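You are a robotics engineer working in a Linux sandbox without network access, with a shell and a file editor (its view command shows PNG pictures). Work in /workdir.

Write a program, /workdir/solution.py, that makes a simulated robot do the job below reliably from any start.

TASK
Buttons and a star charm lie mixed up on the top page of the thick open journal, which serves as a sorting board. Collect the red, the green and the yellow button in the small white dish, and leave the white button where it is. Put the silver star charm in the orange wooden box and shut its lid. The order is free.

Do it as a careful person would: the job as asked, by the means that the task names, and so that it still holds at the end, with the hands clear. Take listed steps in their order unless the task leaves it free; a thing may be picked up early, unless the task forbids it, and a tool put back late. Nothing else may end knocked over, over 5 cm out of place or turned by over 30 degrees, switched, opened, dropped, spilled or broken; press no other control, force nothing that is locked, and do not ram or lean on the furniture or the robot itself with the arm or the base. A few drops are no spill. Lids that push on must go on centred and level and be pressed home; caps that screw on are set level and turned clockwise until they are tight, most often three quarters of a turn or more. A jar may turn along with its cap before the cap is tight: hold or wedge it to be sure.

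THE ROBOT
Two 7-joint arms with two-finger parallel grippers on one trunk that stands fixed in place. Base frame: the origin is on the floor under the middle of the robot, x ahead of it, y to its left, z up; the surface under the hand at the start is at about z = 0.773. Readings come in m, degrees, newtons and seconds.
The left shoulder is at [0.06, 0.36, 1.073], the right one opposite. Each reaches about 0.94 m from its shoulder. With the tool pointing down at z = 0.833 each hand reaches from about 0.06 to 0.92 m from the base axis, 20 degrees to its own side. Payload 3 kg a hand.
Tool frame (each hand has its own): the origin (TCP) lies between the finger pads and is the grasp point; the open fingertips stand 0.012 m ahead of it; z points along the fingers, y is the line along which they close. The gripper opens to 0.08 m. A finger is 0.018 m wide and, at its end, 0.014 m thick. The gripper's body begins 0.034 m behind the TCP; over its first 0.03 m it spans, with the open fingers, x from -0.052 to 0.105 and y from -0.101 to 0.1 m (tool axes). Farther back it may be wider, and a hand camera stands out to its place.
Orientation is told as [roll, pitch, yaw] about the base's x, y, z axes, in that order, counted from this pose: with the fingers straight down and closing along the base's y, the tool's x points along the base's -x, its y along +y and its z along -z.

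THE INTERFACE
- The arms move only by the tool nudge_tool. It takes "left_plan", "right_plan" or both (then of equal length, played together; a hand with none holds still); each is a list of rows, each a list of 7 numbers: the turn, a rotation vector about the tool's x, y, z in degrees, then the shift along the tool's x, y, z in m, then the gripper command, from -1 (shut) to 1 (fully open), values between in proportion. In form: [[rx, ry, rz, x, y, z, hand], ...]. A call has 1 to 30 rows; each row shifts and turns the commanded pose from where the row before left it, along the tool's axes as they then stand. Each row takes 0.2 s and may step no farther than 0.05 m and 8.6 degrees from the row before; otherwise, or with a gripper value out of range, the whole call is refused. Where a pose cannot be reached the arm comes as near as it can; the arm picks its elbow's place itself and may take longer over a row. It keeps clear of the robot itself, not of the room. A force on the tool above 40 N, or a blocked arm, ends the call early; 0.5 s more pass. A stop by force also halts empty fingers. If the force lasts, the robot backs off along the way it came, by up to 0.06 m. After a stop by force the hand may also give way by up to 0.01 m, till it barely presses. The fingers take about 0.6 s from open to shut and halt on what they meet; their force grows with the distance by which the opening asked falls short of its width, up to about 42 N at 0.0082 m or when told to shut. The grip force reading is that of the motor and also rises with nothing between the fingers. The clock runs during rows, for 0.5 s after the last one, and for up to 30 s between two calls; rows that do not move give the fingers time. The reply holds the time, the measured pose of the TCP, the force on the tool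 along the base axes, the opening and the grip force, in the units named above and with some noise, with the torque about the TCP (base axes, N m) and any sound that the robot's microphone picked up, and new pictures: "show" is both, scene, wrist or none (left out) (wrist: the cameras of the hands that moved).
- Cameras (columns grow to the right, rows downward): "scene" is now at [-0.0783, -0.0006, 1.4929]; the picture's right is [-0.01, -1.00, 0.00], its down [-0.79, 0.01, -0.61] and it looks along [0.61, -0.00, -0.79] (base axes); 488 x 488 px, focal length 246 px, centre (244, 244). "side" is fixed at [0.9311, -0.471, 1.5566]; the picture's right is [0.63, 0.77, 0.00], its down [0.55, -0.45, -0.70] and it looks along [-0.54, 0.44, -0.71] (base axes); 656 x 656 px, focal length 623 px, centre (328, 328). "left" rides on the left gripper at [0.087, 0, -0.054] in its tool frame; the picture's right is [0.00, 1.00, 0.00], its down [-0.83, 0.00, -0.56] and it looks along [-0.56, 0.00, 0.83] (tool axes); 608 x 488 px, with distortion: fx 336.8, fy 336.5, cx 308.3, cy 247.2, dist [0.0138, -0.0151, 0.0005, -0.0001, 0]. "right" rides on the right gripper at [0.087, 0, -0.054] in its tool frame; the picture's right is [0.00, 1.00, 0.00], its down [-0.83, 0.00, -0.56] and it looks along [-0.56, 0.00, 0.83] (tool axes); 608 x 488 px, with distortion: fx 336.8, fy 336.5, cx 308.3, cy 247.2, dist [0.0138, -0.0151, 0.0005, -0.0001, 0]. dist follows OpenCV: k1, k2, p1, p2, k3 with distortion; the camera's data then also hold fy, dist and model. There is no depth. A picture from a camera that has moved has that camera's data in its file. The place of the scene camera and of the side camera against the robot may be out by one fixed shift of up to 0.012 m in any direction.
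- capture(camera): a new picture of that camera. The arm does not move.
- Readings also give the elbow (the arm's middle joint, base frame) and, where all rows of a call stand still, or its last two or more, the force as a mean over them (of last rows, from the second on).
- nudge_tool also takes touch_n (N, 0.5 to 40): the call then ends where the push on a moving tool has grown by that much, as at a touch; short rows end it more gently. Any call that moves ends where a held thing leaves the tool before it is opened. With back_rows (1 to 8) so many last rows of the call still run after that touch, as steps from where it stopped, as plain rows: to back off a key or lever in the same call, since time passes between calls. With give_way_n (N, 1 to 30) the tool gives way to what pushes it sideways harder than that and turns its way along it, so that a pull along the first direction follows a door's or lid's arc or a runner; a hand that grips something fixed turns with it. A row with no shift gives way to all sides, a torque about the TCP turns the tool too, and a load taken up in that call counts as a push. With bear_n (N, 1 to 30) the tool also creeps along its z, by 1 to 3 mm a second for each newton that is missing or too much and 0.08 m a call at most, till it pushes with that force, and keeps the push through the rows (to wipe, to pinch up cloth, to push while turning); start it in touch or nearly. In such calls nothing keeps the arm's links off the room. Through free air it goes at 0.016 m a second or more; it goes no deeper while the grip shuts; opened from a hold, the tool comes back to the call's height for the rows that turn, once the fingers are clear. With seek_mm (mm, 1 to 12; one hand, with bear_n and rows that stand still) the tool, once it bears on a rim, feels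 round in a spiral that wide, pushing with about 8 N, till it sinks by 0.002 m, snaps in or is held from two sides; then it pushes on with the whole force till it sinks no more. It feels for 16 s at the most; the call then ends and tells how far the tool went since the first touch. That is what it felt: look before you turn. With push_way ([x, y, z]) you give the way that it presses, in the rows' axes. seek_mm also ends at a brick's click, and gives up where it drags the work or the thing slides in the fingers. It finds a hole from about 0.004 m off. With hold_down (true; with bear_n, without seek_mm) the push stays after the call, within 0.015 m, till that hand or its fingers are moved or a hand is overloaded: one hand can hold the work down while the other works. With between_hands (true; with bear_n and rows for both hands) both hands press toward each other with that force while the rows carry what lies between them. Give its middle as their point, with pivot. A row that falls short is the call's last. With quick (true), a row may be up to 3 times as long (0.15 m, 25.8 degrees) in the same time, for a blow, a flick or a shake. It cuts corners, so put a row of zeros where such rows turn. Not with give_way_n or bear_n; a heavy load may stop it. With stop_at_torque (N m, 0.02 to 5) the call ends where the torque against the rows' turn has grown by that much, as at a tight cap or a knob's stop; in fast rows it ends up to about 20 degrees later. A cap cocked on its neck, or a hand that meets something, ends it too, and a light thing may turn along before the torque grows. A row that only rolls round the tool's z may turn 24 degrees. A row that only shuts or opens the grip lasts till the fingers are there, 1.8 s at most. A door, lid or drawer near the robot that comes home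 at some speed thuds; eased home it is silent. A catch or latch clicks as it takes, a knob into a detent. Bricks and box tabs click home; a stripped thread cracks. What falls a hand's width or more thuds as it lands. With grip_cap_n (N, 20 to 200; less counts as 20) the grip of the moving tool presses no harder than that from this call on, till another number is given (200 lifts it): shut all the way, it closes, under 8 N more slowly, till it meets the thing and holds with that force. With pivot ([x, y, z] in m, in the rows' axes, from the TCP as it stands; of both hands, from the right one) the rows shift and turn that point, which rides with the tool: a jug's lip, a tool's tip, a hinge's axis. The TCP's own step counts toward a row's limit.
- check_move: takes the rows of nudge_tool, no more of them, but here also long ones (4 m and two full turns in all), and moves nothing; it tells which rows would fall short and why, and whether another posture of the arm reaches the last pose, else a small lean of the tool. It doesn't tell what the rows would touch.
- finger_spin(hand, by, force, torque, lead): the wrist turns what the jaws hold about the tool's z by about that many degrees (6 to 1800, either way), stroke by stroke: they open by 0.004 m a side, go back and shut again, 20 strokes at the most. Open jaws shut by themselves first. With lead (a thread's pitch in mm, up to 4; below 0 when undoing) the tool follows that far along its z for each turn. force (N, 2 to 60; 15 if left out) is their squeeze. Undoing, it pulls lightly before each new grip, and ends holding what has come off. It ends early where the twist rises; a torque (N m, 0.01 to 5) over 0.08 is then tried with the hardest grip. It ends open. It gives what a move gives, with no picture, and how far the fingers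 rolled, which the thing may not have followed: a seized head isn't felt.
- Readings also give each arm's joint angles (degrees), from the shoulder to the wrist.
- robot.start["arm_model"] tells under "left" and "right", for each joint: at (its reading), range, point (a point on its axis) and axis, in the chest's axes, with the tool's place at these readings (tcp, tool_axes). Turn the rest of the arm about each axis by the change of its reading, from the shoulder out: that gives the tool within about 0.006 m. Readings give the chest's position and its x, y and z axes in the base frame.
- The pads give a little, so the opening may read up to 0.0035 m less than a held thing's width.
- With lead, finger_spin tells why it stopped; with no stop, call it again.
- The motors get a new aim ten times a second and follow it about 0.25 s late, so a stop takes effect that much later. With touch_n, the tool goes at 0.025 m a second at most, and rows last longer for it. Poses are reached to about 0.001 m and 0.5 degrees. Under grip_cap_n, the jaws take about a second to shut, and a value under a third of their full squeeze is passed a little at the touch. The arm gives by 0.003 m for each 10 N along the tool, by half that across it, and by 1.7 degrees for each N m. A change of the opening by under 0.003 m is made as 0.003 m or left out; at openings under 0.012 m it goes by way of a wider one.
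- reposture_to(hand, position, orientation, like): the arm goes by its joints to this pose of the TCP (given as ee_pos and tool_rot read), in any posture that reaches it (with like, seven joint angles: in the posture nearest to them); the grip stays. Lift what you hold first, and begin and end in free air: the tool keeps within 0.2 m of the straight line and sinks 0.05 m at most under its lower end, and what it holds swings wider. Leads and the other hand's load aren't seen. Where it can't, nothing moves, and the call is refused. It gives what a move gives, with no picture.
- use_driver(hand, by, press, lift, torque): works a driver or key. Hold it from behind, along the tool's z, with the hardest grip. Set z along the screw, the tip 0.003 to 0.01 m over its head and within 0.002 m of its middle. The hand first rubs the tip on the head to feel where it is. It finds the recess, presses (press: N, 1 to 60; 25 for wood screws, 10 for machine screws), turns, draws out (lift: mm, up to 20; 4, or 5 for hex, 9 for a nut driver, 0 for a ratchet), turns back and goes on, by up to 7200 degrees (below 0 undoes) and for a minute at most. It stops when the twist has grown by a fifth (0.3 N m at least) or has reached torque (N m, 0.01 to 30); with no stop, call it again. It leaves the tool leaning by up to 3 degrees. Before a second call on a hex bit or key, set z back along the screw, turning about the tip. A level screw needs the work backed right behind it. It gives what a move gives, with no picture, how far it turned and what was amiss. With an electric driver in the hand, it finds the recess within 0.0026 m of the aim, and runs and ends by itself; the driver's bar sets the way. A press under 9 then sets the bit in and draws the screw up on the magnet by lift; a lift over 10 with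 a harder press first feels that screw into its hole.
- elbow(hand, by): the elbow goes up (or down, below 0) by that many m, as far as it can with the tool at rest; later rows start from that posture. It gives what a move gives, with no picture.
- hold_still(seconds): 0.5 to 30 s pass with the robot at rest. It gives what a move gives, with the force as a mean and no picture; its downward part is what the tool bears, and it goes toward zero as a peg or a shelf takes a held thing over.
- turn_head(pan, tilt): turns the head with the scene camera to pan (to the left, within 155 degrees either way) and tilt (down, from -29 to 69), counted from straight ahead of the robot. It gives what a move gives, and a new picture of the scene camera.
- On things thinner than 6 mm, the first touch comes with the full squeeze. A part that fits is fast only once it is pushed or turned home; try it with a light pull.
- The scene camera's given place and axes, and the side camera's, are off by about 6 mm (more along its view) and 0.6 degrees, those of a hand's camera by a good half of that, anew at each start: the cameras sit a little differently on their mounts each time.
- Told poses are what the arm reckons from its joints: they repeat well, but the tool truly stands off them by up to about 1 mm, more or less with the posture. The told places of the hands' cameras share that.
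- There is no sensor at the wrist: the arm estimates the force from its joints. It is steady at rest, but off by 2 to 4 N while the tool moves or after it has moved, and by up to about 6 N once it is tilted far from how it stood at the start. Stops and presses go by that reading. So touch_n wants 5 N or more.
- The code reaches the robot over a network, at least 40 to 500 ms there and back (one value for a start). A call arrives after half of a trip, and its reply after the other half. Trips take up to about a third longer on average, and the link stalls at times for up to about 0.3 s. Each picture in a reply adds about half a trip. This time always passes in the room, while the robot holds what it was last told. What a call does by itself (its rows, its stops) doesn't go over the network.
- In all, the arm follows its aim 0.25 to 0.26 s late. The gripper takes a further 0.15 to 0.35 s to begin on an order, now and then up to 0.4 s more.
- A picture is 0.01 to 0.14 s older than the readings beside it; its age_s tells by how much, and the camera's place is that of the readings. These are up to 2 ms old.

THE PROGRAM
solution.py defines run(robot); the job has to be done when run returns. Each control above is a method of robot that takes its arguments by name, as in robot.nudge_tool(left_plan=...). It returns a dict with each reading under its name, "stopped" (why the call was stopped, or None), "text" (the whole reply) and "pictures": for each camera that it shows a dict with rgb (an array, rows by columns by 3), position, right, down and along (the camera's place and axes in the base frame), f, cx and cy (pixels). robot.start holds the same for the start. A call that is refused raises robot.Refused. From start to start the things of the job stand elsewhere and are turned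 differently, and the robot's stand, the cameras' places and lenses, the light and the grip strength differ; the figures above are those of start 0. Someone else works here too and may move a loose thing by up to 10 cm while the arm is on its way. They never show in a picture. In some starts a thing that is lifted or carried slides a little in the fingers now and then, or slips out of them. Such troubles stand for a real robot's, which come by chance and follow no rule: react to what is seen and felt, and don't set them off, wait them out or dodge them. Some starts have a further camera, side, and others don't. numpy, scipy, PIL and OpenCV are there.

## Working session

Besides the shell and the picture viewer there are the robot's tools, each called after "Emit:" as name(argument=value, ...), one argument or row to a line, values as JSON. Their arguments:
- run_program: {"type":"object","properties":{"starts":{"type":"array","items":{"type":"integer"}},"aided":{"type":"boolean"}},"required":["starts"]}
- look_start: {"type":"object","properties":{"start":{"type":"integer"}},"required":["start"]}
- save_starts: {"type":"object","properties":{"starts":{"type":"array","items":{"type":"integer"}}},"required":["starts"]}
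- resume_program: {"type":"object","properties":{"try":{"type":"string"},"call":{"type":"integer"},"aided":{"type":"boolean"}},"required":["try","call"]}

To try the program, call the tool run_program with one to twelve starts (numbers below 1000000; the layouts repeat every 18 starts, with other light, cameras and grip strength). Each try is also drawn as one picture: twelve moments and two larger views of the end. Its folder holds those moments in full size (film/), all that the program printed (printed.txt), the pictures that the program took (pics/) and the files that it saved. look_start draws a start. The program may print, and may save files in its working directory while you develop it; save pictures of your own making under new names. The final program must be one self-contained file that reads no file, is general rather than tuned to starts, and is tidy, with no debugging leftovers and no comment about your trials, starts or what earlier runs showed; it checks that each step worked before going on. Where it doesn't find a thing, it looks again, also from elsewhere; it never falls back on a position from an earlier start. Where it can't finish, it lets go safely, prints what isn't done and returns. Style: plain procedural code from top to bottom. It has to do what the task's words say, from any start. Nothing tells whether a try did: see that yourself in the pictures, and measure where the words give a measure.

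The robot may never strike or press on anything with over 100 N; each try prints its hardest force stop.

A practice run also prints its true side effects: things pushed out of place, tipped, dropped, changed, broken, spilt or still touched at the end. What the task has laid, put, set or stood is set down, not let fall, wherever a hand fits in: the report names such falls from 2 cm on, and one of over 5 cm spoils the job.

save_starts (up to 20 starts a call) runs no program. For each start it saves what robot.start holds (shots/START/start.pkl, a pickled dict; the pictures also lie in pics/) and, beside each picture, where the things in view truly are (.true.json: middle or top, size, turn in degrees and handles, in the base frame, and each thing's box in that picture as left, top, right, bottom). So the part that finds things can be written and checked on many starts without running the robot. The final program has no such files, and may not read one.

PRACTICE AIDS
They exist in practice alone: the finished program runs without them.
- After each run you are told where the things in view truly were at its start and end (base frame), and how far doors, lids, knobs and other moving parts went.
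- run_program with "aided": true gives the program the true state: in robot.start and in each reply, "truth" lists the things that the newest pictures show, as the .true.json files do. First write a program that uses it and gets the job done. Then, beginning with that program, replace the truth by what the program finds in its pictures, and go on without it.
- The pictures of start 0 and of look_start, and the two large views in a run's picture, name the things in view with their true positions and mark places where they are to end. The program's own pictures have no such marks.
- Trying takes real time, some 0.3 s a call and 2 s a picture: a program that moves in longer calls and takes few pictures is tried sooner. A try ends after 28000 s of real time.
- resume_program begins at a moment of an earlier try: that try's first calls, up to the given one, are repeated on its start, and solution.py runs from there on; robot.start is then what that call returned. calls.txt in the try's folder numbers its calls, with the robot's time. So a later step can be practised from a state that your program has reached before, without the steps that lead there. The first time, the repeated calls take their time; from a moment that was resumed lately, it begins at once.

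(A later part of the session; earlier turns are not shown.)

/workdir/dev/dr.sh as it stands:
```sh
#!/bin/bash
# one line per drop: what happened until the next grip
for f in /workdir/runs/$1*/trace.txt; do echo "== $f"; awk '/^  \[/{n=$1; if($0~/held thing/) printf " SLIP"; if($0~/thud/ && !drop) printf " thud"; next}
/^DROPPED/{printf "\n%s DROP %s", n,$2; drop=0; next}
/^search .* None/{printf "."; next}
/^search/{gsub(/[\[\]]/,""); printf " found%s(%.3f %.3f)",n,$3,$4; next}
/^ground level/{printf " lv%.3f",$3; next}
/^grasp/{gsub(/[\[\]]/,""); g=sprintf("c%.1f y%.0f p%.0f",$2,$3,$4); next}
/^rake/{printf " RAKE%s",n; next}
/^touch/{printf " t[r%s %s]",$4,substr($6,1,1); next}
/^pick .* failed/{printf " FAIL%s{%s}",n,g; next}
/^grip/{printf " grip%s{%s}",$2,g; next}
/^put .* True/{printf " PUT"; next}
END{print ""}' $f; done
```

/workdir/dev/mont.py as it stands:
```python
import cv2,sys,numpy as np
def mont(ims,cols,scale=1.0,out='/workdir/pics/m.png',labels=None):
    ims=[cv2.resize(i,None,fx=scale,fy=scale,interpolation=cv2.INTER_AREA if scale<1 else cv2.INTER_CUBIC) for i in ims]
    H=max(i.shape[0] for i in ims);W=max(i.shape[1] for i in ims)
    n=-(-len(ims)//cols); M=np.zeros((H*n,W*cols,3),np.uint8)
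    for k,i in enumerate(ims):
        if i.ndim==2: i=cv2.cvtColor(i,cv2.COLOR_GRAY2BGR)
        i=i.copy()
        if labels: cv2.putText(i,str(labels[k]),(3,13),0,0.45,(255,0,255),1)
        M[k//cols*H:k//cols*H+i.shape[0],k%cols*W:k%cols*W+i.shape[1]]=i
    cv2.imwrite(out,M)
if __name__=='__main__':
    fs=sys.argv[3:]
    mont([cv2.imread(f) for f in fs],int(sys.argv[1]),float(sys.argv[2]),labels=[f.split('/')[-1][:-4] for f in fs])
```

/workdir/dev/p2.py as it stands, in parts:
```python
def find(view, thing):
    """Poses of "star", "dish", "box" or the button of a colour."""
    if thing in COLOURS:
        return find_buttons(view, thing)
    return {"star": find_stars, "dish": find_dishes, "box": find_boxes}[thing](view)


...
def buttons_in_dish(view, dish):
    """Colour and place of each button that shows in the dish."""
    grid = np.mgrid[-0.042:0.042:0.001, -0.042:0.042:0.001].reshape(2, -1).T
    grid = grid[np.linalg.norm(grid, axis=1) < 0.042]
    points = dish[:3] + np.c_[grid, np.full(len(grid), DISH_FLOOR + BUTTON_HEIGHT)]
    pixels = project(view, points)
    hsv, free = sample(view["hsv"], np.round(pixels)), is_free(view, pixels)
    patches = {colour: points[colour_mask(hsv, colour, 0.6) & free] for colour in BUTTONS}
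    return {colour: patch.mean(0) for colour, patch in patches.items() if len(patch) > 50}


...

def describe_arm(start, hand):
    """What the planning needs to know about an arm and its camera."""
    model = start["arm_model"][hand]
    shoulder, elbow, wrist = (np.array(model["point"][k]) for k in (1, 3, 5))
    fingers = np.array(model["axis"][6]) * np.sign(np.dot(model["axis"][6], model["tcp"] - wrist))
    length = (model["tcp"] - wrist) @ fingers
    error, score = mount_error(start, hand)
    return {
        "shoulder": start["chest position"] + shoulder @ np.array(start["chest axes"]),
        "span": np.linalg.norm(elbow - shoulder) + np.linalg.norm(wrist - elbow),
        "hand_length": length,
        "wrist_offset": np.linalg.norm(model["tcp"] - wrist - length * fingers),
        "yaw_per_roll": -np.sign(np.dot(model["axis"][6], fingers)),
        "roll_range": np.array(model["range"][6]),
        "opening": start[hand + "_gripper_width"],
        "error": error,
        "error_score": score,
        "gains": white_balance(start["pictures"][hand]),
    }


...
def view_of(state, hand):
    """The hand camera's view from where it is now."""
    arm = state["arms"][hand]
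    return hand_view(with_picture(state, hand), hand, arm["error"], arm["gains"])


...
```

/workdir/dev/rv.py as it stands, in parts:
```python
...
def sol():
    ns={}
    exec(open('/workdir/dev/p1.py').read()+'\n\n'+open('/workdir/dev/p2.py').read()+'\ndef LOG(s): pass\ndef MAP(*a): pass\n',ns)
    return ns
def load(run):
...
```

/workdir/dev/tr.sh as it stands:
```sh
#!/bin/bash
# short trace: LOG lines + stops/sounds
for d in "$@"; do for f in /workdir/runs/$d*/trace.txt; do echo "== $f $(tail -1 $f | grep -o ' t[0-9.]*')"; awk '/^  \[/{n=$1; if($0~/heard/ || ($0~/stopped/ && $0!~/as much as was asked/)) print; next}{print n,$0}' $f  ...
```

Emit:
run_program(
  starts=[18002,18005,18010,18011,18013,18016],
)

```text
start 18002: the program ran to its end; ended at 254 s after 89 calls; force stops 0; side effects: none; picture: runs/024_start18002/film.png
truly, at the start (base frame, m): star charm middle [0.67, -0.012, 0.824], turned -90.0 degrees; wooden trinket box middle [0.498, 0.031, 0.774], turned 101.0 degrees; trinket box lid middle [0.449, 0.021, 0.821], turned to 110.0 degrees (shut 0.0, open 110.0); button middle [0.667, -0.074, 0.824], turned -90.0 degrees; trinket dish middle [0.445, -0.223, 0.773], turned 74.0 degrees; button middle [0.724, -0.058, 0.824], turned -90.0 degrees; button middle [0.782, -0.042, 0.824], turned -90.0 degrees; journal cover middle [0.686, 0.09, 0.81], turned to 190.0 degrees (shut 0.0, open 190.0); sailing boat chipboard shape middle [0.598, -0.217, 0.775], turned -90.0 degrees; lighthouse chipboard shape middle [0.612, -0.18, 0.775], turned -90.0 degrees; kelp chipboard shape middle [0.6, -0.261, 0.775], turned -90.0 degrees; seahorse chipboard shape middle [0.61, -0.151, 0.775], turned -90.0 degrees; star charm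 middle [0.499, 0.061, 0.765], turned 150.0 degrees; button middle [0.747, 0.01, 0.824], turned -90.0 degrees; first journal insert middle [0.714, -0.023, 0.817], turned to -0.0 degrees (shut 0.0, open 180.0); glue cap middle [0.712, -0.46, 0.935], turned 162.0 degrees
truly, at the end (base frame, m): star charm middle [0.507, 0.033, 0.765], turned 66.0 degrees; wooden trinket box middle [0.498, 0.031, 0.774], turned 101.0 degrees; trinket box lid middle [0.498, 0.031, 0.791], turned to -0.0 degrees (shut 0.0, open 110.0); button middle [0.438, -0.235, 0.766], turned -94.0 degrees; trinket dish middle [0.445, -0.223, 0.773], turned 74.0 degrees; button middle [0.444, -0.209, 0.766], turned -103.0 degrees; button middle [0.458, -0.228, 0.768], turned -31.0 degrees; glue cap middle [0.712, -0.46, 0.935], turned 162.0 degrees; blank hang tag middle [0.585, 0.48, 0.761], turned -88.0 degrees; kelp sticker middle [0.593, -0.404, 0.774], its own corners [[0.579, -0.375, 0.774], [0.579, -0.432, 0.774], [0.607, -0.432, 0.774], [0.607, -0.375, 0.774]], 100% lying open; eraser middle [0.57, 0.35, 0.766], turned -70.0 degrees; fair winds sticker middle [0.626, -0.404, 0.774], its own corners [[0.614, -0.375, 0.774], [0.613, -0.432, 0.774], [0.638, -0.432, 0.774], [0.638, -0.375, 0.774]], 100% lying open; bone folder middle [0.6, -0.621, 0.776], turned -78.0 degrees; starfish sticker middle [0.621, -0.342, 0.774], its own corners [[0.601, -0.316, 0.774], [0.601, -0.368, 0.774], [0.651, -0.368, 0.774], [0.651, -0.316, 0.774]], 100% lying open; glue bottle middle [0.712, -0.46, 0.858], turned 162.0 degrees; blank hang tag middle [0.665, 0.48, 0.761], turned -94.0 degrees
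truly, parts that move: trinket box lid turns from 0 (shut) to 110 (open) degrees: 110 at the start, -0 to 110 on the way, -0 at the end; journal cover turns from 0 (shut) to 190 (open) degrees: 190 at the start, 190 to 190 on the way, 190 at the end; first journal insert turns from 0 (shut) to 180 (open) degrees: -0 at the start, -0 to -0 on the way, 0 at the end; second journal insert turns from 0 (shut) to 175 (open) degrees: -0 at the start, -0 to -0 on the way, -0 at the end; third journal insert turns from 0 (shut) to 160 (open) degrees: -0 at the start, -0 to -0 on the way, -0 at the end
Done.

start 18005: the program ran to its end; ended at 195 s after 79 calls; force stops 0; side effects: none; picture: runs/024_start18005/film.png
truly, at the start (base frame, m): star charm middle [0.72, -0.012, 0.824], turned -90.0 degrees; wooden trinket box middle [0.478, 0.148, 0.774], turned -15.0 degrees; trinket box lid middle [0.491, 0.196, 0.821], turned to 110.0 degrees (shut 0.0, open 110.0); button middle [0.717, -0.074, 0.824], turned -90.0 degrees; trinket dish middle [0.399, -0.16, 0.773], turned 72.0 degrees; button middle [0.774, -0.058, 0.824], turned -90.0 degrees; button middle [0.832, -0.042, 0.824], turned -90.0 degrees; sailing boat chipboard shape middle [0.648, -0.217, 0.775], turned -90.0 degrees; seahorse chipboard shape middle [0.66, -0.151, 0.775], turned -90.0 degrees; lighthouse chipboard shape middle [0.662, -0.18, 0.775], turned -90.0 degrees; kelp chipboard shape middle [0.65, -0.261, 0.775], turned -90.0 degrees; eraser middle [0.62, 0.35, 0.766], turned -70.0 degrees; star charm middle [0.505, 0.133, 0.765], turned 34.0 degrees; star charm middle [0.449, 0.148, 0.765], turned -6.0 degrees; starfish sticker middle [0.671, -0.342, 0.774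], its own corners [[0.651, -0.316, 0.774], [0.651, -0.368, 0.774], [0.701, -0.368, 0.774], [0.701, -0.317, 0.774]], 100% lying open; jellyfish chipboard shape middle [0.755, -0.158, 0.775], turned -90.0 degrees
truly, at the end (base frame, m): star charm middle [0.477, 0.137, 0.765], turned 21.0 degrees; wooden trinket box middle [0.478, 0.148, 0.774], turned -15.0 degrees; trinket box lid middle [0.478, 0.148, 0.791], turned to -0.0 degrees (shut 0.0, open 110.0); button middle [0.393, -0.173, 0.766], turned -92.0 degrees; trinket dish middle [0.399, -0.16, 0.773], turned 72.0 degrees; button middle [0.394, -0.151, 0.766], turned -57.0 degrees; button middle [0.411, -0.16, 0.768], turned -86.0 degrees; blank hang tag middle [0.635, 0.48, 0.761], turned -88.0 degrees; kelp sticker middle [0.643, -0.404, 0.774], its own corners [[0.629, -0.375, 0.774], [0.629, -0.432, 0.774], [0.657, -0.432, 0.774], [0.657, -0.375, 0.774]], 100% lying open; eraser middle [0.62, 0.35, 0.766], turned -70.0 degrees; glue cap middle [0.762, -0.46, 0.935], turned 162.0 degrees; bone folder middle [0.65, -0.621, 0.776], turned -78.0 degrees; fair winds sticker middle [0.676, -0.404, 0.774], its own corners [[0.664, -0.375, 0.774], [0.663, -0.432, 0.774], [0.688, -0.432, 0.774], [0.688, -0.375, 0.774]], 100% lying open
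truly, parts that move: trinket box lid turns from 0 (shut) to 110 (open) degrees: 110 at the start, -0 to 110 on the way, -0 at the end; first journal insert turns from 0 (shut) to 180 (open) degrees: -0 at the start, -0 to -0 on the way, 0 at the end; second journal insert turns from 0 (shut) to 175 (open) degrees: -0 at the start, -0 to -0 on the way, -0 at the end; third journal insert turns from 0 (shut) to 160 (open) degrees: -0 at the start, -0 to -0 on the way, -0 at the end; journal cover turns from 0 (shut) to 190 (open) degrees: 190 at the start, 190 to 190 on the way, 190 at the end
Done.

start 18010: the program ran to its end; ended at 207 s after 82 calls; force stops 0; side effects: none; picture: runs/024_start18010/film.png
truly, at the start (base frame, m): star charm middle [0.62, -0.062, 0.824], turned -90.0 degrees; wooden trinket box middle [0.425, 0.032, 0.774], turned 81.0 degrees; trinket box lid middle [0.376, 0.04, 0.821], turned to 110.0 degrees (shut 0.0, open 110.0); button middle [0.617, -0.124, 0.824], turned -90.0 degrees; trinket dish middle [0.439, -0.098, 0.773], turned -176.0 degrees; button middle [0.674, -0.108, 0.824], turned -90.0 degrees; button middle [0.732, -0.092, 0.824], turned -90.0 degrees; sailing boat chipboard shape middle [0.548, -0.267, 0.775], turned -90.0 degrees; lighthouse chipboard shape middle [0.562, -0.23, 0.775], turned -90.0 degrees; seahorse chipboard shape middle [0.56, -0.201, 0.775], turned -90.0 degrees; kelp chipboard shape middle [0.55, -0.311, 0.775], turned -90.0 degrees; jellyfish chipboard shape middle [0.655, -0.208, 0.775], turned -90.0 degrees; chipboard backing board middle [0.667, -0.252, 0.773], turned -90.0 degrees; journal cover middle [0.636, 0.04, 0.81], turned to 190.0 degrees (shut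 0.0, open 190.0); glue cap middle [0.662, -0.51, 0.935], turned 162.0 degrees; first journal insert middle [0.664, -0.073, 0.817], turned to -0.0 degrees (shut 0.0, open 180.0)
truly, at the end (base frame, m): star charm middle [0.436, 0.032, 0.765], turned 115.0 degrees; wooden trinket box middle [0.425, 0.032, 0.774], turned 81.0 degrees; trinket box lid middle [0.425, 0.032, 0.791], turned to -0.0 degrees (shut 0.0, open 110.0); button middle [0.432, -0.112, 0.766], turned -88.0 degrees; trinket dish middle [0.439, -0.098, 0.773], turned -176.0 degrees; button middle [0.429, -0.091, 0.768], turned -30.0 degrees; button middle [0.455, -0.095, 0.766], turned -50.0 degrees; glue cap middle [0.662, -0.51, 0.935], turned 162.0 degrees; kelp sticker middle [0.543, -0.454, 0.774], its own corners [[0.529, -0.425, 0.774], [0.529, -0.482, 0.774], [0.557, -0.482, 0.774], [0.557, -0.425, 0.774]], 100% lying open; blank hang tag middle [0.535, 0.43, 0.761], turned -88.0 degrees; fair winds sticker middle [0.576, -0.454, 0.774], its own corners [[0.563, -0.425, 0.774], [0.563, -0.482, 0.774], [0.588, -0.482, 0.774], [0.588, -0.425, 0.774]], 100% lying open; starfish sticker middle [0.571, -0.392, 0.774], its own corners [[0.551, -0.366, 0.774], [0.551, -0.418, 0.774], [0.601, -0.418, 0.774], [0.601, -0.366, 0.774]], 100% lying open; glue bottle middle [0.662, -0.51, 0.858], turned 162.0 degrees; eraser middle [0.52, 0.3, 0.766], turned -70.0 degrees; kelp chipboard shape middle [0.55, -0.311, 0.775], turned -90.0 degrees; herring sticker middle [0.62, -0.455, 0.774], its own corners [[0.596, -0.427, 0.774], [0.596, -0.483, 0.774], [0.644, -0.483, 0.774], [0.644, -0.427, 0.774]], 100% lying open
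truly, parts that move: trinket box lid turns from 0 (shut) to 110 (open) degrees: 110 at the start, -0 to 110 on the way, -0 at the end; journal cover turns from 0 (shut) to 190 (open) degrees: 190 at the start, 190 to 190 on the way, 190 at the end; first journal insert turns from 0 (shut) to 180 (open) degrees: -0 at the start, -0 to -0 on the way, 0 at the end; second journal insert turns from 0 (shut) to 175 (open) degrees: -0 at the start, -0 to -0 on the way, -0 at the end; third journal insert turns from 0 (shut) to 160 (open) degrees: -0 at the start, -0 to -0 on the way, -0 at the end
Done.

start 18011: the program ran to its end; ended at 226 s after 78 calls; force stops 0; side effects: none; picture: runs/024_start18011/film.png
truly, at the start (base frame, m): star charm middle [0.62, -0.012, 0.824], turned -90.0 degrees; wooden trinket box middle [0.39, 0.306, 0.774], turned 131.0 degrees; trinket box lid middle [0.352, 0.273, 0.821], turned to 110.0 degrees (shut 0.0, open 110.0); button middle [0.617, -0.074, 0.824], turned -90.0 degrees; trinket dish middle [0.45, -0.041, 0.773], turned 170.0 degrees; button middle [0.674, -0.058, 0.824], turned -90.0 degrees; button middle [0.732, -0.042, 0.824], turned -90.0 degrees; star charm middle [0.414, 0.29, 0.765], turned 140.0 degrees; eraser middle [0.52, 0.35, 0.766], turned -70.0 degrees; star charm middle [0.376, 0.333, 0.765], turned -180.0 degrees; journal cover middle [0.636, 0.09, 0.81], turned to 190.0 degrees (shut 0.0, open 190.0); seahorse chipboard shape middle [0.56, -0.151, 0.775], turned -90.0 degrees; blank hang tag middle [0.535, 0.48, 0.761], turned -88.0 degrees; first journal insert middle [0.664, -0.023, 0.817], turned to -0.0 degrees (shut 0.0, open 180.0); lighthouse chipboard shape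 middle [0.562, -0.18, 0.775], turned -90.0 degrees; sailing boat chipboard shape middle [0.548, -0.217, 0.775], turned -90.0 degrees
truly, at the end (base frame, m): star charm middle [0.396, 0.312, 0.765], turned 169.0 degrees; wooden trinket box middle [0.39, 0.306, 0.774], turned 131.0 degrees; trinket box lid middle [0.39, 0.306, 0.791], turned to -0.0 degrees (shut 0.0, open 110.0); button middle [0.442, -0.052, 0.766], turned -100.0 degrees; trinket dish middle [0.451, -0.04, 0.773], turned 170.0 degrees; button middle [0.448, -0.027, 0.766], turned -55.0 degrees; button middle [0.463, -0.044, 0.766], turned -74.0 degrees; glue cap middle [0.662, -0.46, 0.935], turned 162.0 degrees; star charm middle [0.376, 0.333, 0.765], turned -180.0 degrees; blank hang tag middle [0.535, 0.48, 0.761], turned -88.0 degrees; kelp sticker middle [0.543, -0.404, 0.774], its own corners [[0.529, -0.375, 0.774], [0.529, -0.432, 0.774], [0.557, -0.432, 0.774], [0.557, -0.375, 0.774]], 100% lying open; star charm middle [0.414, 0.29, 0.765], turned 140.0 degrees; eraser middle [0.52, 0.35, 0.766], turned -70.0 degrees; fair winds sticker middle [0.576, -0.404, 0.774], its own corners [[0.564, -0.375, 0.774], [0.564, -0.432, 0.774], [0.588, -0.432, 0.774], [0.588, -0.375, 0.774]], 100% lying open; glue bottle middle [0.662, -0.46, 0.858], turned 162.0 degrees; bone folder middle [0.55, -0.62, 0.776], turned -78.0 degrees
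truly, parts that move: trinket box lid turns from 0 (shut) to 110 (open) degrees: 110 at the start, -0 to 110 on the way, -0 at the end; journal cover turns from 0 (shut) to 190 (open) degrees: 190 at the start, 190 to 190 on the way, 190 at the end; first journal insert turns from 0 (shut) to 180 (open) degrees: -0 at the start, -0 to -0 on the way, 0 at the end; second journal insert turns from 0 (shut) to 175 (open) degrees: -0 at the start, -0 to -0 on the way, -0 at the end; third journal insert turns from 0 (shut) to 160 (open) degrees: -0 at the start, -0 to -0 on the way, -0 at the end
Done.

start 18013: the program ran to its end; ended at 284 s after 94 calls; force stops 0; side effects: none; picture: runs/024_start18013/film.png
truly, at the start (base frame, m): star charm middle [0.67, 0.038, 0.824], turned -90.0 degrees; wooden trinket box middle [0.346, 0.152, 0.774], turned -101.0 degrees; trinket box lid middle [0.395, 0.142, 0.821], turned to 110.0 degrees (shut 0.0, open 110.0); button middle [0.667, -0.024, 0.824], turned -90.0 degrees; trinket dish middle [0.318, -0.186, 0.773], turned -90.0 degrees; button middle [0.724, -0.008, 0.824], turned -90.0 degrees; button middle [0.782, 0.008, 0.824], turned -90.0 degrees; glue cap middle [0.712, -0.41, 0.935], turned 162.0 degrees; eraser middle [0.57, 0.4, 0.766], turned -70.0 degrees; star charm middle [0.344, 0.181, 0.765], turned -92.0 degrees; kelp chipboard shape middle [0.6, -0.211, 0.775], turned -90.0 degrees; sailing boat chipboard shape middle [0.598, -0.167, 0.775], turned -90.0 degrees; glue bottle middle [0.712, -0.41, 0.858], turned 162.0 degrees; journal cover middle [0.686, 0.14, 0.81], turned to 190.0 degrees (shut 0.0, open 190.0); starfish sticker middle [0.621, -0.292, 0.774], its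 own corners [[0.601, -0.266, 0.774], [0.601, -0.318, 0.774], [0.651, -0.318, 0.774], [0.651, -0.266, 0.774]], 100% lying open; lighthouse chipboard shape middle [0.612, -0.13, 0.775], turned -90.0 degrees
truly, at the end (base frame, m): star charm middle [0.336, 0.152, 0.765], turned 7.0 degrees; wooden trinket box middle [0.346, 0.152, 0.774], turned -101.0 degrees; trinket box lid middle [0.346, 0.152, 0.791], turned to -0.0 degrees (shut 0.0, open 110.0); button middle [0.308, -0.195, 0.766], turned -122.0 degrees; trinket dish middle [0.318, -0.186, 0.773], turned -90.0 degrees; button middle [0.322, -0.172, 0.766], turned -92.0 degrees; button middle [0.33, -0.195, 0.766], turned -93.0 degrees; eraser middle [0.57, 0.4, 0.766], turned -70.0 degrees; glue cap middle [0.712, -0.41, 0.935], turned 162.0 degrees; blank hang tag middle [0.585, 0.53, 0.761], turned -88.0 degrees; bone folder middle [0.6, -0.571, 0.776], turned -78.0 degrees; kelp sticker middle [0.593, -0.354, 0.774], its own corners [[0.579, -0.325, 0.774], [0.579, -0.382, 0.774], [0.607, -0.382, 0.774], [0.607, -0.325, 0.774]], 100% lying open; fair winds sticker middle [0.626, -0.354, 0.774], its own corners [[0.614, -0.325, 0.774], [0.614, -0.382, 0.774], [0.638, -0.382, 0.774], [0.638, -0.325, 0.774]], 100% lying open; glue bottle middle [0.712, -0.41, 0.858], turned 162.0 degrees; star charm middle [0.344, 0.181, 0.765], turned -92.0 degrees; starfish sticker middle [0.621, -0.292, 0.774], its own corners [[0.601, -0.266, 0.774], [0.601, -0.318, 0.774], [0.651, -0.318, 0.774], [0.651, -0.266, 0.774]], 100% lying open
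truly, parts that move: trinket box lid turns from 0 (shut) to 110 (open) degrees: 110 at the start, -0 to 110 on the way, -0 at the end; journal cover turns from 0 (shut) to 190 (open) degrees: 190 at the start, 190 to 190 on the way, 190 at the end; first journal insert turns from 0 (shut) to 180 (open) degrees: -0 at the start, -0 to -0 on the way, 0 at the end; second journal insert turns from 0 (shut) to 175 (open) degrees: -0 at the start, -0 to -0 on the way, -0 at the end; third journal insert turns from 0 (shut) to 160 (open) degrees: -0 at the start, -0 to -0 on the way, -0 at the end
Done.

start 18016: the program ran to its end; ended at 199 s after 72 calls; force stops 0; side effects: none; picture: runs/024_start18016/film.png
truly, at the start (base frame, m): star charm middle [0.72, 0.038, 0.824], turned -90.0 degrees; wooden trinket box middle [0.422, 0.343, 0.774], turned 81.0 degrees; trinket box lid middle [0.373, 0.351, 0.821], turned to 110.0 degrees (shut 0.0, open 110.0); button middle [0.717, -0.024, 0.824], turned -90.0 degrees; trinket dish middle [0.386, -0.088, 0.773], turned -8.0 degrees; button middle [0.774, -0.008, 0.824], turned -90.0 degrees; button middle [0.832, 0.008, 0.824], turned -90.0 degrees; star charm middle [0.434, 0.371, 0.765], turned 130.0 degrees; star charm middle [0.425, 0.314, 0.765], turned 90.0 degrees; seahorse chipboard shape middle [0.66, -0.101, 0.775], turned -90.0 degrees; lighthouse chipboard shape middle [0.662, -0.13, 0.775], turned -90.0 degrees; sailing boat chipboard shape middle [0.648, -0.167, 0.775], turned -90.0 degrees; kelp chipboard shape middle [0.65, -0.211, 0.775], turned -90.0 degrees; eraser middle [0.62, 0.4, 0.766], turned -70.0 degrees; first journal insert middle [0.764, 0.027, 0.817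], turned to -0.0 degrees (shut 0.0, open 180.0); jellyfish chipboard shape middle [0.755, -0.108, 0.775], turned -90.0 degrees
truly, at the end (base frame, m): star charm middle [0.419, 0.376, 0.767], turned 134.0 degrees; wooden trinket box middle [0.422, 0.343, 0.774], turned 81.0 degrees; trinket box lid middle [0.422, 0.343, 0.791], turned to -0.0 degrees (shut 0.0, open 110.0); button middle [0.376, -0.097, 0.766], turned -104.0 degrees; trinket dish middle [0.385, -0.088, 0.773], turned -8.0 degrees; button middle [0.385, -0.073, 0.766], turned -94.0 degrees; button middle [0.393, -0.093, 0.768], turned -82.0 degrees; eraser middle [0.62, 0.4, 0.766], turned -70.0 degrees; blank hang tag middle [0.635, 0.53, 0.761], turned -88.0 degrees; bone folder middle [0.65, -0.571, 0.776], turned -78.0 degrees; kelp sticker middle [0.643, -0.354, 0.774], its own corners [[0.629, -0.325, 0.774], [0.629, -0.382, 0.774], [0.657, -0.382, 0.774], [0.657, -0.325, 0.774]], 100% lying open; glue cap middle [0.762, -0.41, 0.935], turned 162.0 degrees
truly, parts that move: trinket box lid turns from 0 (shut) to 110 (open) degrees: 110 at the start, -0 to 110 on the way, -0 at the end; first journal insert turns from 0 (shut) to 180 (open) degrees: -0 at the start, -0 to -0 on the way, 0 at the end; second journal insert turns from 0 (shut) to 175 (open) degrees: -0 at the start, -0 to -0 on the way, -0 at the end; third journal insert turns from 0 (shut) to 160 (open) degrees: -0 at the start, -0 to -0 on the way, -0 at the end; journal cover turns from 0 (shut) to 190 (open) degrees: 190 at the start, 190 to 190 on the way, 190 at the end
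Done.
```

```bash
cd /workdir; dev/dr.sh 024; W=190 dev/tr.sh 024_start18016 | head -32; grep -n -i -E "fall|fell|drop" runs/024_*/printed.txt | head; ls runs/024_start18016
```

```text
== /workdir/runs/024_start18002/trace.txt
 found[4](0.671 -0.007) lv0.824 t[r-1.9 F] grip0.0{c1.0 y-72 p0} FAIL[13]{c1.0 y-72 p0} found[15](0.739 -0.034) lv0.823 t[r-0.6 F] grip0.0202{c1.0 y37 p0} PUT found[33](0.497 0.031) thud found[38](0.665 -0.075) lv0.823 t[r0.2 T] grip0.0202{c0.8 y61 p0} PUT found[54](0.724 -0.057) lv0.823 t[r-0.3 T] grip0.02{c0.5 y-76 p0} PUT. found[72](0.788 -0.042) lv0.823 t[r-0.2 T] grip0.0198{c0.8 y150 p0} PUT
== /workdir/runs/024_start18005/trace.txt
 found[4](0.720 -0.011) lv0.823 t[r-0.4 F] grip0.0202{c0.7 y-36 p0} PUT found[22](0.479 0.147) thud found[27](0.717 -0.076) lv0.820 t[r2.8 T] t[r0.0 T] grip0.0202{c0.7 y63 p0} PUT found[46](0.774 -0.060) lv0.822 t[r0.4 T] grip0.0202{c0.4 y86 p0} PUT found[63](0.832 -0.043) lv0.819 t[r3.1 T] grip0.02{c3.4 y176 p15} PUT
== /workdir/runs/024_start18010/trace.txt
 found[5](0.619 -0.059) lv0.823 t[r-0.1 F] grip0.0205{c0.6 y-36 p0} PUT found[24](0.424 0.033) thud found[29](0.617 -0.123) lv0.819 t[r3.5 T] t[r0.0 T] grip0.0204{c0.6 y63 p0} PUT found[48](0.674 -0.108) lv0.822 t[r0.1 T] grip0.0204{c0.3 y86 p0} PUT found[65](0.733 -0.091) lv0.821 t[r1.0 T] grip0.0205{c0.9 y146 p0} PUT
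== /workdir/runs/024_start18011/trace.txt
 found[5](0.620 -0.017) lv0.824 t[r-1.3 T] grip0.0205{c0.8 y-36 p0} PUT thud found[26](0.618 -0.074) lv0.821 t[r1.3 T] grip0.0201{c0.8 y66 p0} PUT found[42](0.674 -0.058) lv0.822 t[r1.0 T] grip0.0201{c0.9 y-109 p0} PUT found[60](0.732 -0.042) lv0.824 t[r-0.7 T] grip0.0201{c1.0 y146 p0} PUT
== /workdir/runs/024_start18013/trace.txt
........... found[20](0.345 0.153) found[22](0.669 0.035) lv0.824 t[r-1.6 F] grip0.0206{c1.0 y-108 p0} PUT thud found[44](0.666 -0.025) lv0.823 t[r-0.3 T] grip0.0204{c1.0 y69 p0} PUT found[60](0.724 -0.009) lv0.821 t[r1.6 T] grip0.0206{c0.7 y-102 p0} PUT found[77](0.782 0.007) lv0.821 t[r1.3 T] grip0.0204{c1.6 y-210 p3} PUT
== /workdir/runs/024_start18016/trace.txt
 found[4](0.724 0.046) lv0.823 t[r0.2 T] grip0.0204{c0.9 y-72 p0} SLIP thud. found[18](0.418 0.375) thud found[23](0.715 -0.024) lv0.825 t[r-1.8 T] grip0.0204{c0.9 y61 p0} PUT found[39](0.775 -0.008) lv0.824 t[r-1.2 T] grip0.0204{c1.0 y-89 p-6} PUT found[55](0.833 0.007) lv0.823 t[r-0.3 T] grip0.0204{c2.9 y-221 p18} PUT
== /workdir/runs/024_start18016/trace.txt  t199.3
[4] spot star [([ 0.7236, 0.0465, 0.8046, 54.1474])] [0.46, 0.28, 0.27]
[4] search star [ 0.7236 0.0465 0.8046 54.1474]
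[4] spot box [] [0.46, 0.28, 0.27]
[8] spot star [([ 0.7241, 0.0353, 0.806 , 53.8076])] [0.77, 0.35, 0.0]
[8] spot star [([ 0.7321, 0.0332, 0.7973, 54.4044])] [0.66, 0.25, 0.24]
[8] spot star [([ 0.7245, 0.0318, 0.8066, 54.0492])] [0.67, 0.27, 0.02]
[8] ground level 0.8227 n 4 True [0.7194 0.0384 0.8227] [np.float64(0.806), np.float64(0.7973), np.float64(0.8066), np.float64(0.8046)]
[8] map 1
[8] grasp [ 0.68 -36.1924 0. ] 0.000
[9] spot star [([ 0.7251, 0.0343, 0.8114, 53.8208])] [0.75, 0.26, 0.11]
[9] grasp [ 0.9025 -72.1792 0. ] 0.000
[11] spot star [([ 0.7192, 0.0381, 0.8229, 53.3641])] [0.75, 0.26, 0.16]
[13] touch star rise 0.2 seen True off -0.7 -0.2 yaw -73 pitch 0 pose [ 0.7195 0.0383 0.8229 53.9267]
[15] grip 0.0204
 [16] nudge left n19 t55.6 [0.4228, 0.3437, 0.8997] [-0.1, 0.3, 170.9] w0.0 PIC ['heard: thud'] stopped in row 19 (left hand): the held thing left the tool; the commanded pose is now the
[16] put star False at [0.4228 0.3437 0.8997]
[17] spot star [] [0.13, 0.0, 0.0]
[17] search star None
[18] spot star [([ 0.418 , 0.3748, 0.7677, 61.9025])] [0.75, 0.04, 0.0]
[18] search star [ 0.418 0.3748 0.7677 61.9025]
[18] spot box [([ 0.4211, 0.3428, 0.7592, 171.277 , 110. ])] [0.75, 0.04, 0.0]
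[19] spot box [([ 0.425 , 0.3421, 0.7559, 171.0572, 110. ])] []
[19] lid box [ 0.4216 0.3437 0.76 171.0572 110. ] was [ 0.421 0.3429 0.76 171.277 110. ]
 [21] nudge left n25 t77.8 [0.4327, 0.3412, 0.8208] [-0.3, -0.2, -44.4] w0.0 ['heard: thud'] 
[22] lid touched True rise -0.1
[23] spot red [([ 0.7145, -0.0239, 0.8261])] []
[23] search red [ 0.7145 -0.0239 0.8261]
[26] spot red [([ 0.7159, -0.0245, 0.8252])] []
[26] spot red [([ 0.716 , -0.0247, 0.8241])] []
[26] spot red [([ 0.7164, -0.0249, 0.8237])] []
[26] ground level 0.8246 n 4 True [ 0.7157 -0.0246 0.8246] [np.float64(0.8252), np.float64(0.8241), np.float64(0.8237), np.float64(0.8261)]
calls.pkl
calls.txt
film
film.png
maps.pkl
pics
printed.txt
solution.py
trace.txt
```

View /workdir/runs/024_start18016/film.png

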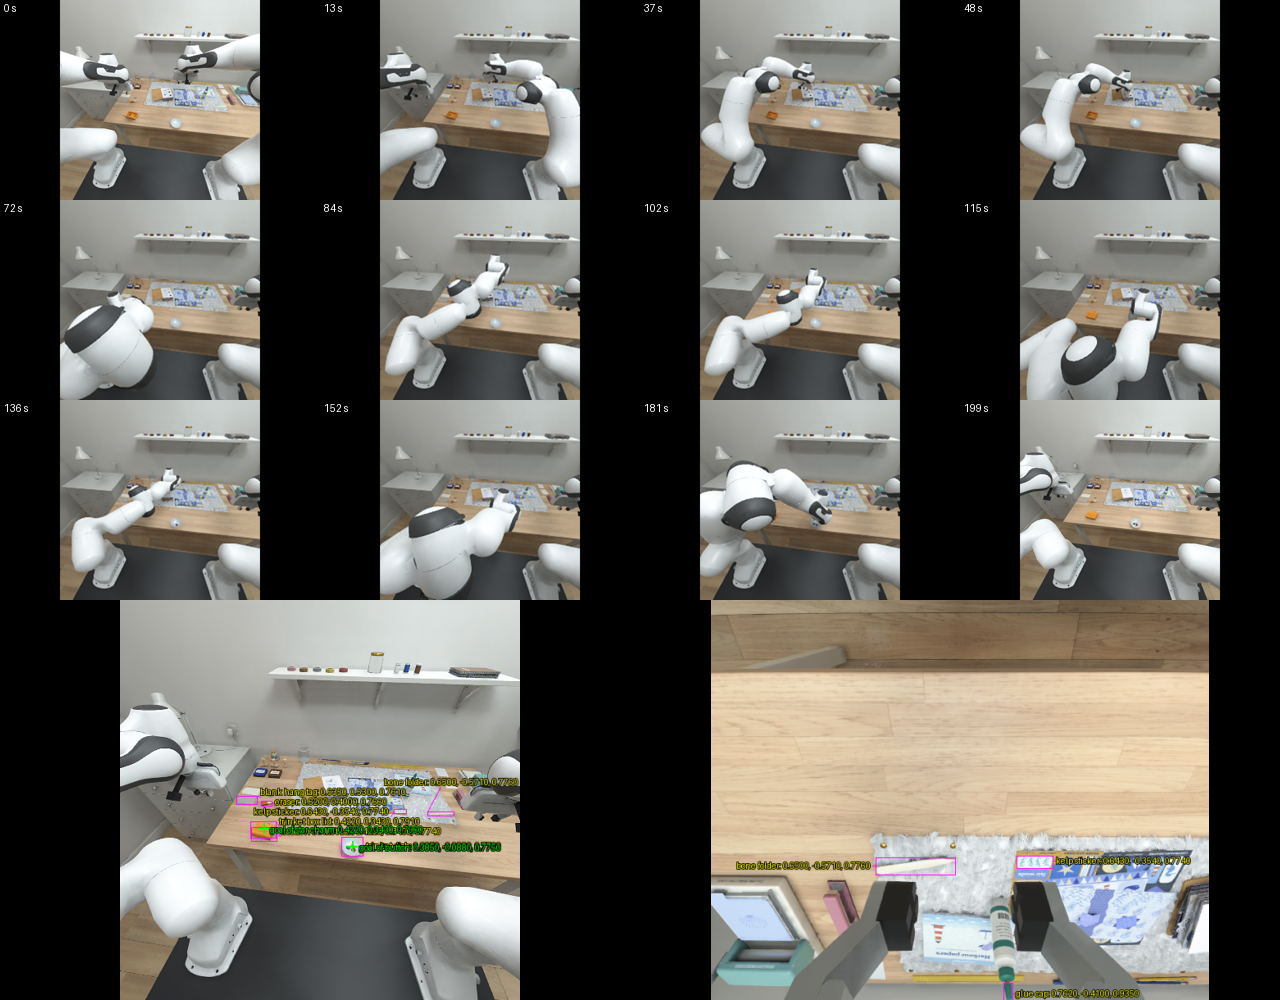

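```bash
cd /workdir; W=200 dev/tr.sh 024_start18013 | head -28; sed -n 1,40p dev/rv.py; cd dev; python3 rv.py 024_start18013 4 0.55 0 1 2 4 5 20
```

```text
== /workdir/runs/024_start18013/trace.txt  t283.4
[4] spot box [] []
[4] search box None
[5] spot box [] []
[5] search box None
[6] spot box [] []
[6] search box None
[7] spot box [] []
[7] search box None
[9] spot box [] []
[9] search box None
[10] spot box [] []
[10] search box None
[11] spot box [] []
[11] search box None
[13] spot box [] []
[13] search box None
[15] spot box [] []
[15] search box None
[17] spot box [] []
[17] search box None
[19] spot box [] []
[19] search box None
[20] spot box [([ 0.3466, 0.1543, 0.7578, 348.4291, 110. ]), ([ 0.3464, 0.1541, 0.7582, 348.3826, 110. ])] []
[20] search box [ 0.3455 0.153 0.76 348.4291 110. ]
[21] spot star [] [0.33, 0.22, 0.17]
[22] spot star [([ 0.6692, 0.0355, 0.8181, 54.3913])] [0.9, 0.0, 0.0]
[22] search star [ 0.6692 0.0355 0.8181 54.3913]
"""helpers to load a run: from rv import *"""
import pickle, sys, glob, cv2, numpy as np
sys.path.insert(0,'/workdir/dev')
from mont import mont
np.set_printoptions(precision=4,suppress=True,linewidth=200)
def sol():
    ns={}
    exec(open('/workdir/dev/p1.py').read()+'\n\n'+open('/workdir/dev/p2.py').read()+'\ndef LOG(s): pass\ndef MAP(*a): pass\n',ns)
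    return ns
def load(run):
    d=run if '/' in run else sorted(glob.glob(f'/workdir/runs/{run}*'))[0]
    start,calls=pickle.load(open(d+'/calls.pkl','rb'))
    out=[start]
    for n,k,r in calls:
        if r.get('pictures'):
            r['pictures']={c:dict(p,rgb=cv2.imdecode(p['rgb'],1)) for c,p in r['pictures'].items()}
        r['_name']=n; r['_k']=k
        out.append(r)
    return out
if __name__=='__main__':
    R=load(sys.argv[1]); cols=int(sys.argv[2]); sc=float(sys.argv[3]); ims=[]
    for a in sys.argv[4:]:
        for c,p in (R[int(a)].get('pictures') or {}).items():
            im=np.ascontiguousarray(p['rgb'][...,:3][...,::-1]).copy(); cv2.putText(im,f'{a} {c}',(5,25),0,0.9,(0,0,255),2); ims.append(im)
    mont(ims,cols,sc)
```

View /workdir/pics/m.png

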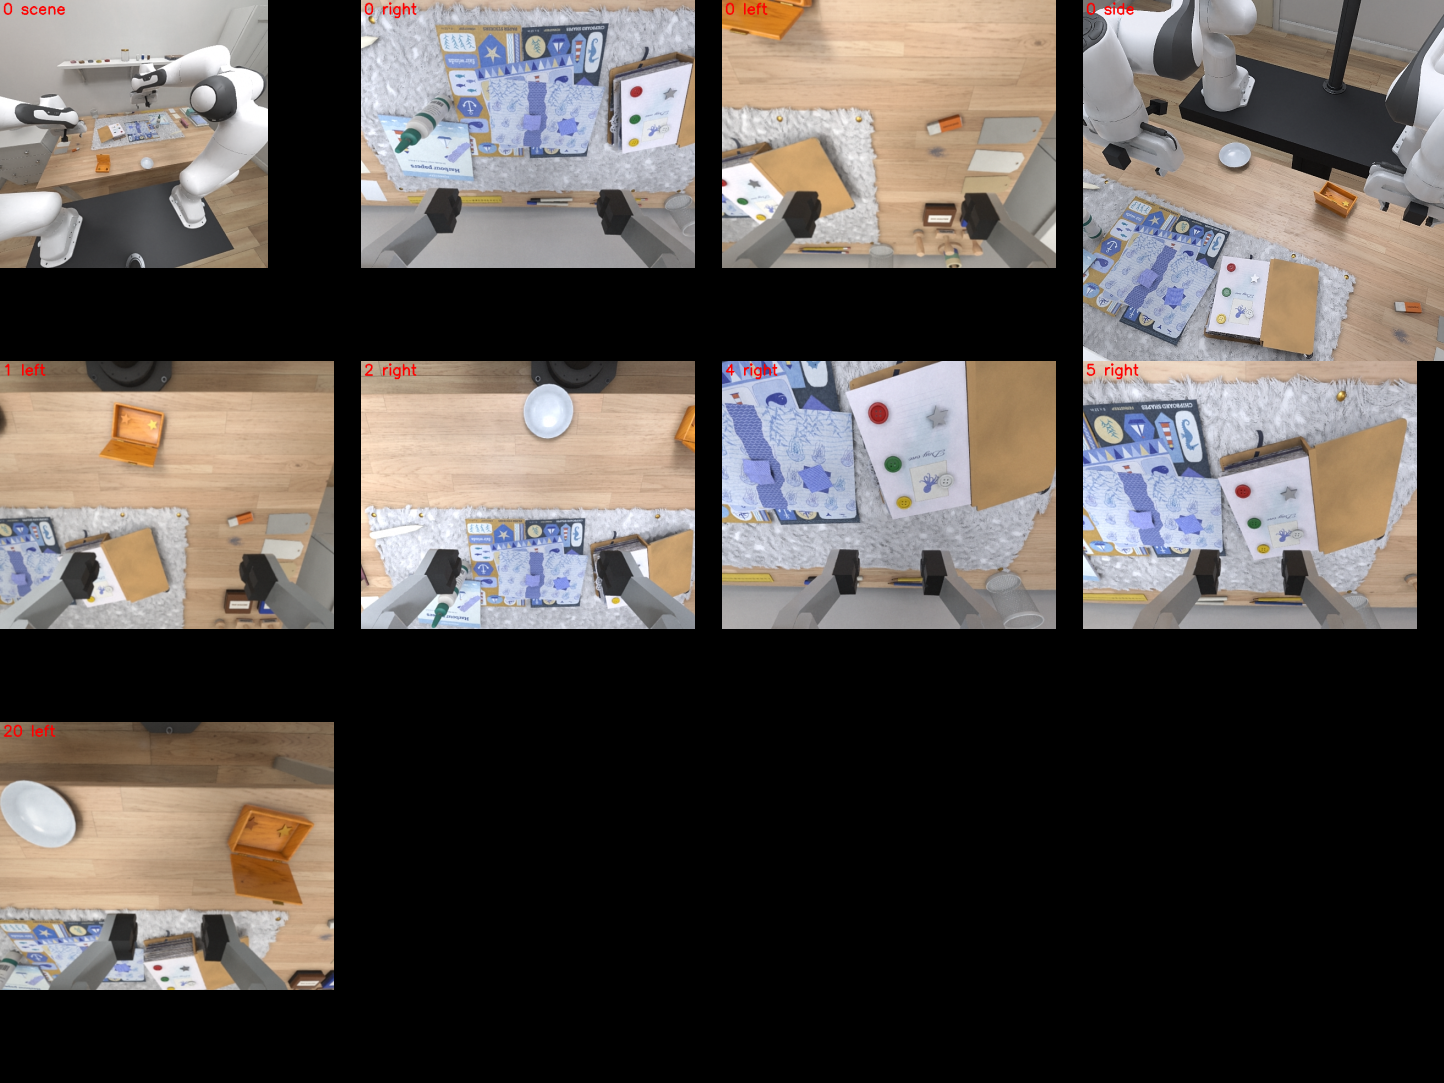

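```bash
cd /workdir/dev; cat > bx.py <<'E'
from rv import *
S=sol(); R=load('024_start18013')
arm=S['describe_arm'](R[0],'left'); print(arm['gains'],arm['error'],arm['error_score'],S['mount_error'](R[1],'left'))
v=S['hand_view'](R[1],'left',arm['error'],arm['gains'])
S['DEBUG']=[]; print(S['find_boxes'](v)); [print(d) for d in S['DEBUG']]
m=S['colour_mask'](v['hsv'],'orange')
rgb=R[1]['pictures']['left']['rgb'][...,::-1]
c=lambda a: cv2.resize(np.ascontiguousarray(a[40:220,150:330]),None,fx=2.5,fy=2.5)
g=lambda a: np.repeat(np.clip(a*255,0,255).astype(np.uint8)[...,None],3,2)
mont([c(rgb),c(g(m*1.)),c(g(v['hsv'][...,1]))],3,1)
print(v['hsv'][120,245],v['hsv'][160,230],v['hsv'][250,230])
E
python3 bx.py
```

```text
[0.9798 0.9979 1.0264] [-0.      0.0003 -0.0008  0.5875] 0.6437467336654663 (array([-0.0001,  0.0003, -0.001 ,  0.5358]), np.float64(0.6159222722053528))
[]
(array([  0.3932,   0.1387,   0.7018, 163.8429, 110.    ]), np.float64(0.4312800467014313), np.float64(0.4850432632880099), 1.0)
(array([  0.3717,   0.1321,   0.7671,  67.96  , 110.    ]), np.float64(0.20284171402454376), np.float64(0.542116868798236), 1.0)
(array([  0.3825,   0.1606,   0.7083, 249.3865, 110.    ]), np.float64(0.2982597053050995), np.float64(0.5596650383810189), 1.0)
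[29.9279  0.6146  0.9482] [31.7145  0.8473  0.7566] [28.5752  0.2545  0.8458]
```

View /workdir/pics/m.png

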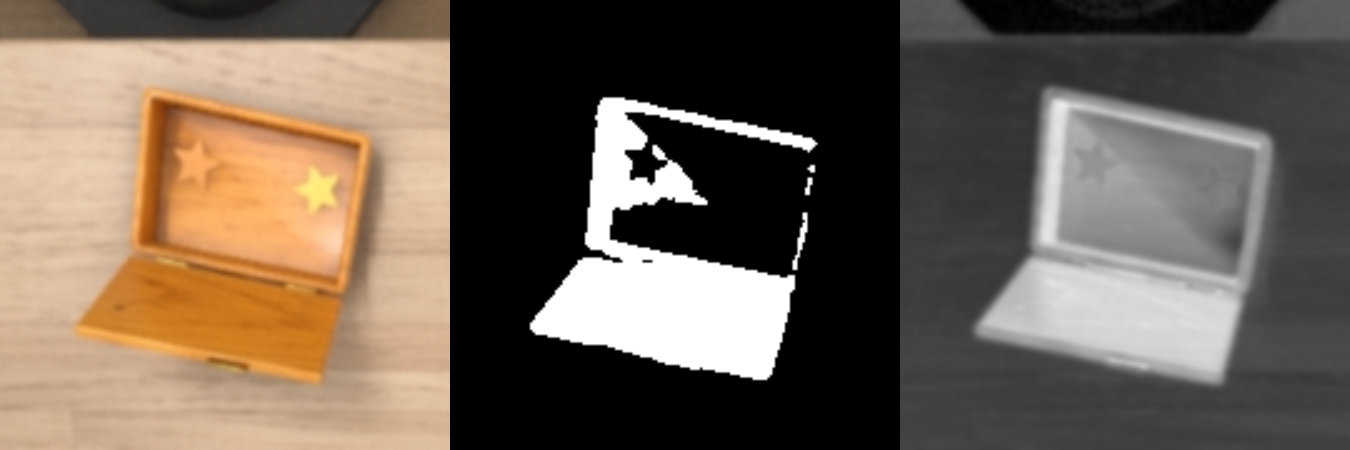

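```bash
cd /workdir; nproc; ls runs | wc -l; ls shots/0 shots/0/pics; python3 -c "
import json,glob
for f in sorted(glob.glob('shots/0/pics/*scene*.true.json')):
    d=json.load(open(f)); print(type(d)); L=d if isinstance(d,list) else list(d.values())[0]
    for t in L:
        if 'box' in str(t)[:60] or 'dish' in str(t)[:60]: print(t)
"; grep -h "^box " runs/*/trace.txt | awk '{print $NF}' | sort | head -12 | tr '\n' ' '; grep -h "^dish " runs/*/trace.txt | awk '{print $NF}' | sort | head -12 | tr '\n' ' '
```

```text
2
54
shots/0:
pics
start.pkl

shots/0/pics:
000_left.json
000_left.png
000_left.true.json
000_right.json
000_right.png
000_right.true.json
000_scene.json
000_scene.png
000_scene.true.json
000_side.json
000_side.png
000_side.true.json
<class 'dict'>
0.83 0.86 0.87 0.88 0.89 0.89 0.89 0.90 0.90 0.91 0.92 0.92 0.87 0.88 0.89 0.92 0.92 0.93 0.93 0.93 0.93 0.94 0.96 0.96 Traceback (most recent call last):
  File "<string>", line 5, in <module>
    for t in L:
             ^
TypeError: 'float' object is not iterable
```

```bash
cd /workdir; python3 -c "
import json,glob
d=json.load(open('shots/0/pics/000_scene.true.json')); print(d.keys())
for k,v in d.items():
    if isinstance(v,list):
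        for t in v:
            if 'box' in str(t)[:50] or 'dish' in str(t)[:50]: print(k,t)
"; sed -n 1,25p dev/tv.py
```

```text
dict_keys(['time_s', 'things'])
things {'name': 'wooden trinket box', 'centre': [0.483, 0.262, 0.774], 'size': [0.1, 0.07, 0.028], 'yaw': -169.0, 'tilt': 0, 'foot_top_z': [0.76, 0.788], 'box': [160, 230, 182, 258]}
things {'name': 'trinket box lid', 'centre': [0.492, 0.213, 0.821], 'handles': [[0.506, 0.202, 0.857]], 'moves': 'turns', 'axis': [0.98, 0.19, 0.0], 'pivot': [0.49, 0.227, 0.788], 'now': 110.0, 'shut_open': [0.0, 110.0], 'box': [179, 216, 185, 250]}
things {'name': 'trinket dish', 'centre': [0.473, -0.308, 0.773], 'size': [0.1, 0.098, 0.025], 'yaw': 82.0, 'tilt': 0, 'foot_top_z': [0.76, 0.785], 'box': [313, 232, 341, 254]}
import sys,pickle,glob,time; sys.path.insert(0,'dev')
import numpy as np, p1
from p1 import *
np.set_printoptions(precision=1,suppress=True,linewidth=170)
what=sys.argv[1]
for f in sorted(glob.glob('runs/003_start*/log.pkl')):
    L=pickle.load(open(f,'rb')); T=L[-1][1]; E={}
    for h in('left','right'):
        E[h],sc=mount_error(L[0][1],h)
        if what=='b': print(f,h,E[h]*[1e3,1e3,1e3,1],round(sc,2),white_balance(L[0][1]['pictures'][h]).round(2).tolist())
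    for tag,r in L[:-1]:
        for h in('left','right'):
            if h not in r['pictures']: continue
            v=hand_view(r,h,E[h],white_balance(L[0][1]['pictures'][h])); t0=time.process_time(); p1.DEBUG=[]
            if what=='b':
                o=''
                for c,t in(('red',T['red']),('green',T['red']+[.057,.016,0]),('yellow',T['yel'])):
                    o+=f' {c[0]}:'+' '.join(str((p-t)*1e3) for p in find_buttons(v,c))
                if tag[:3] in('red','yel','fli'): print(f' {tag:10s}',o,[np.round(d[1:4],2).tolist() for d in p1.DEBUG])
            if what=='s':
                F=find_stars(v); D=sorted(p1.DEBUG,key=lambda d:-d[1])
                print(f' {tag:10s}',[str((p-np.r_[T['star'][:2],.822,0])*[1e3,1e3,1e3,1]) for p in F],[np.round(d[1:4],2).tolist() for d in D[:3]],round(time.process_time()-t0,1))
            if what=='d':
                F=find_dishes(v); D=sorted(p1.DEBUG,key=lambda d:-d[1])
                if F or tag.startswith(('dish','surv')): print(f' {tag:10s}',[str((p-np.r_[T['dish'][:2],.76])*1e3) for p in F],[np.round(d[1:],2).tolist() for d in D[:2]],round(time.process_time()-t0,1))
```

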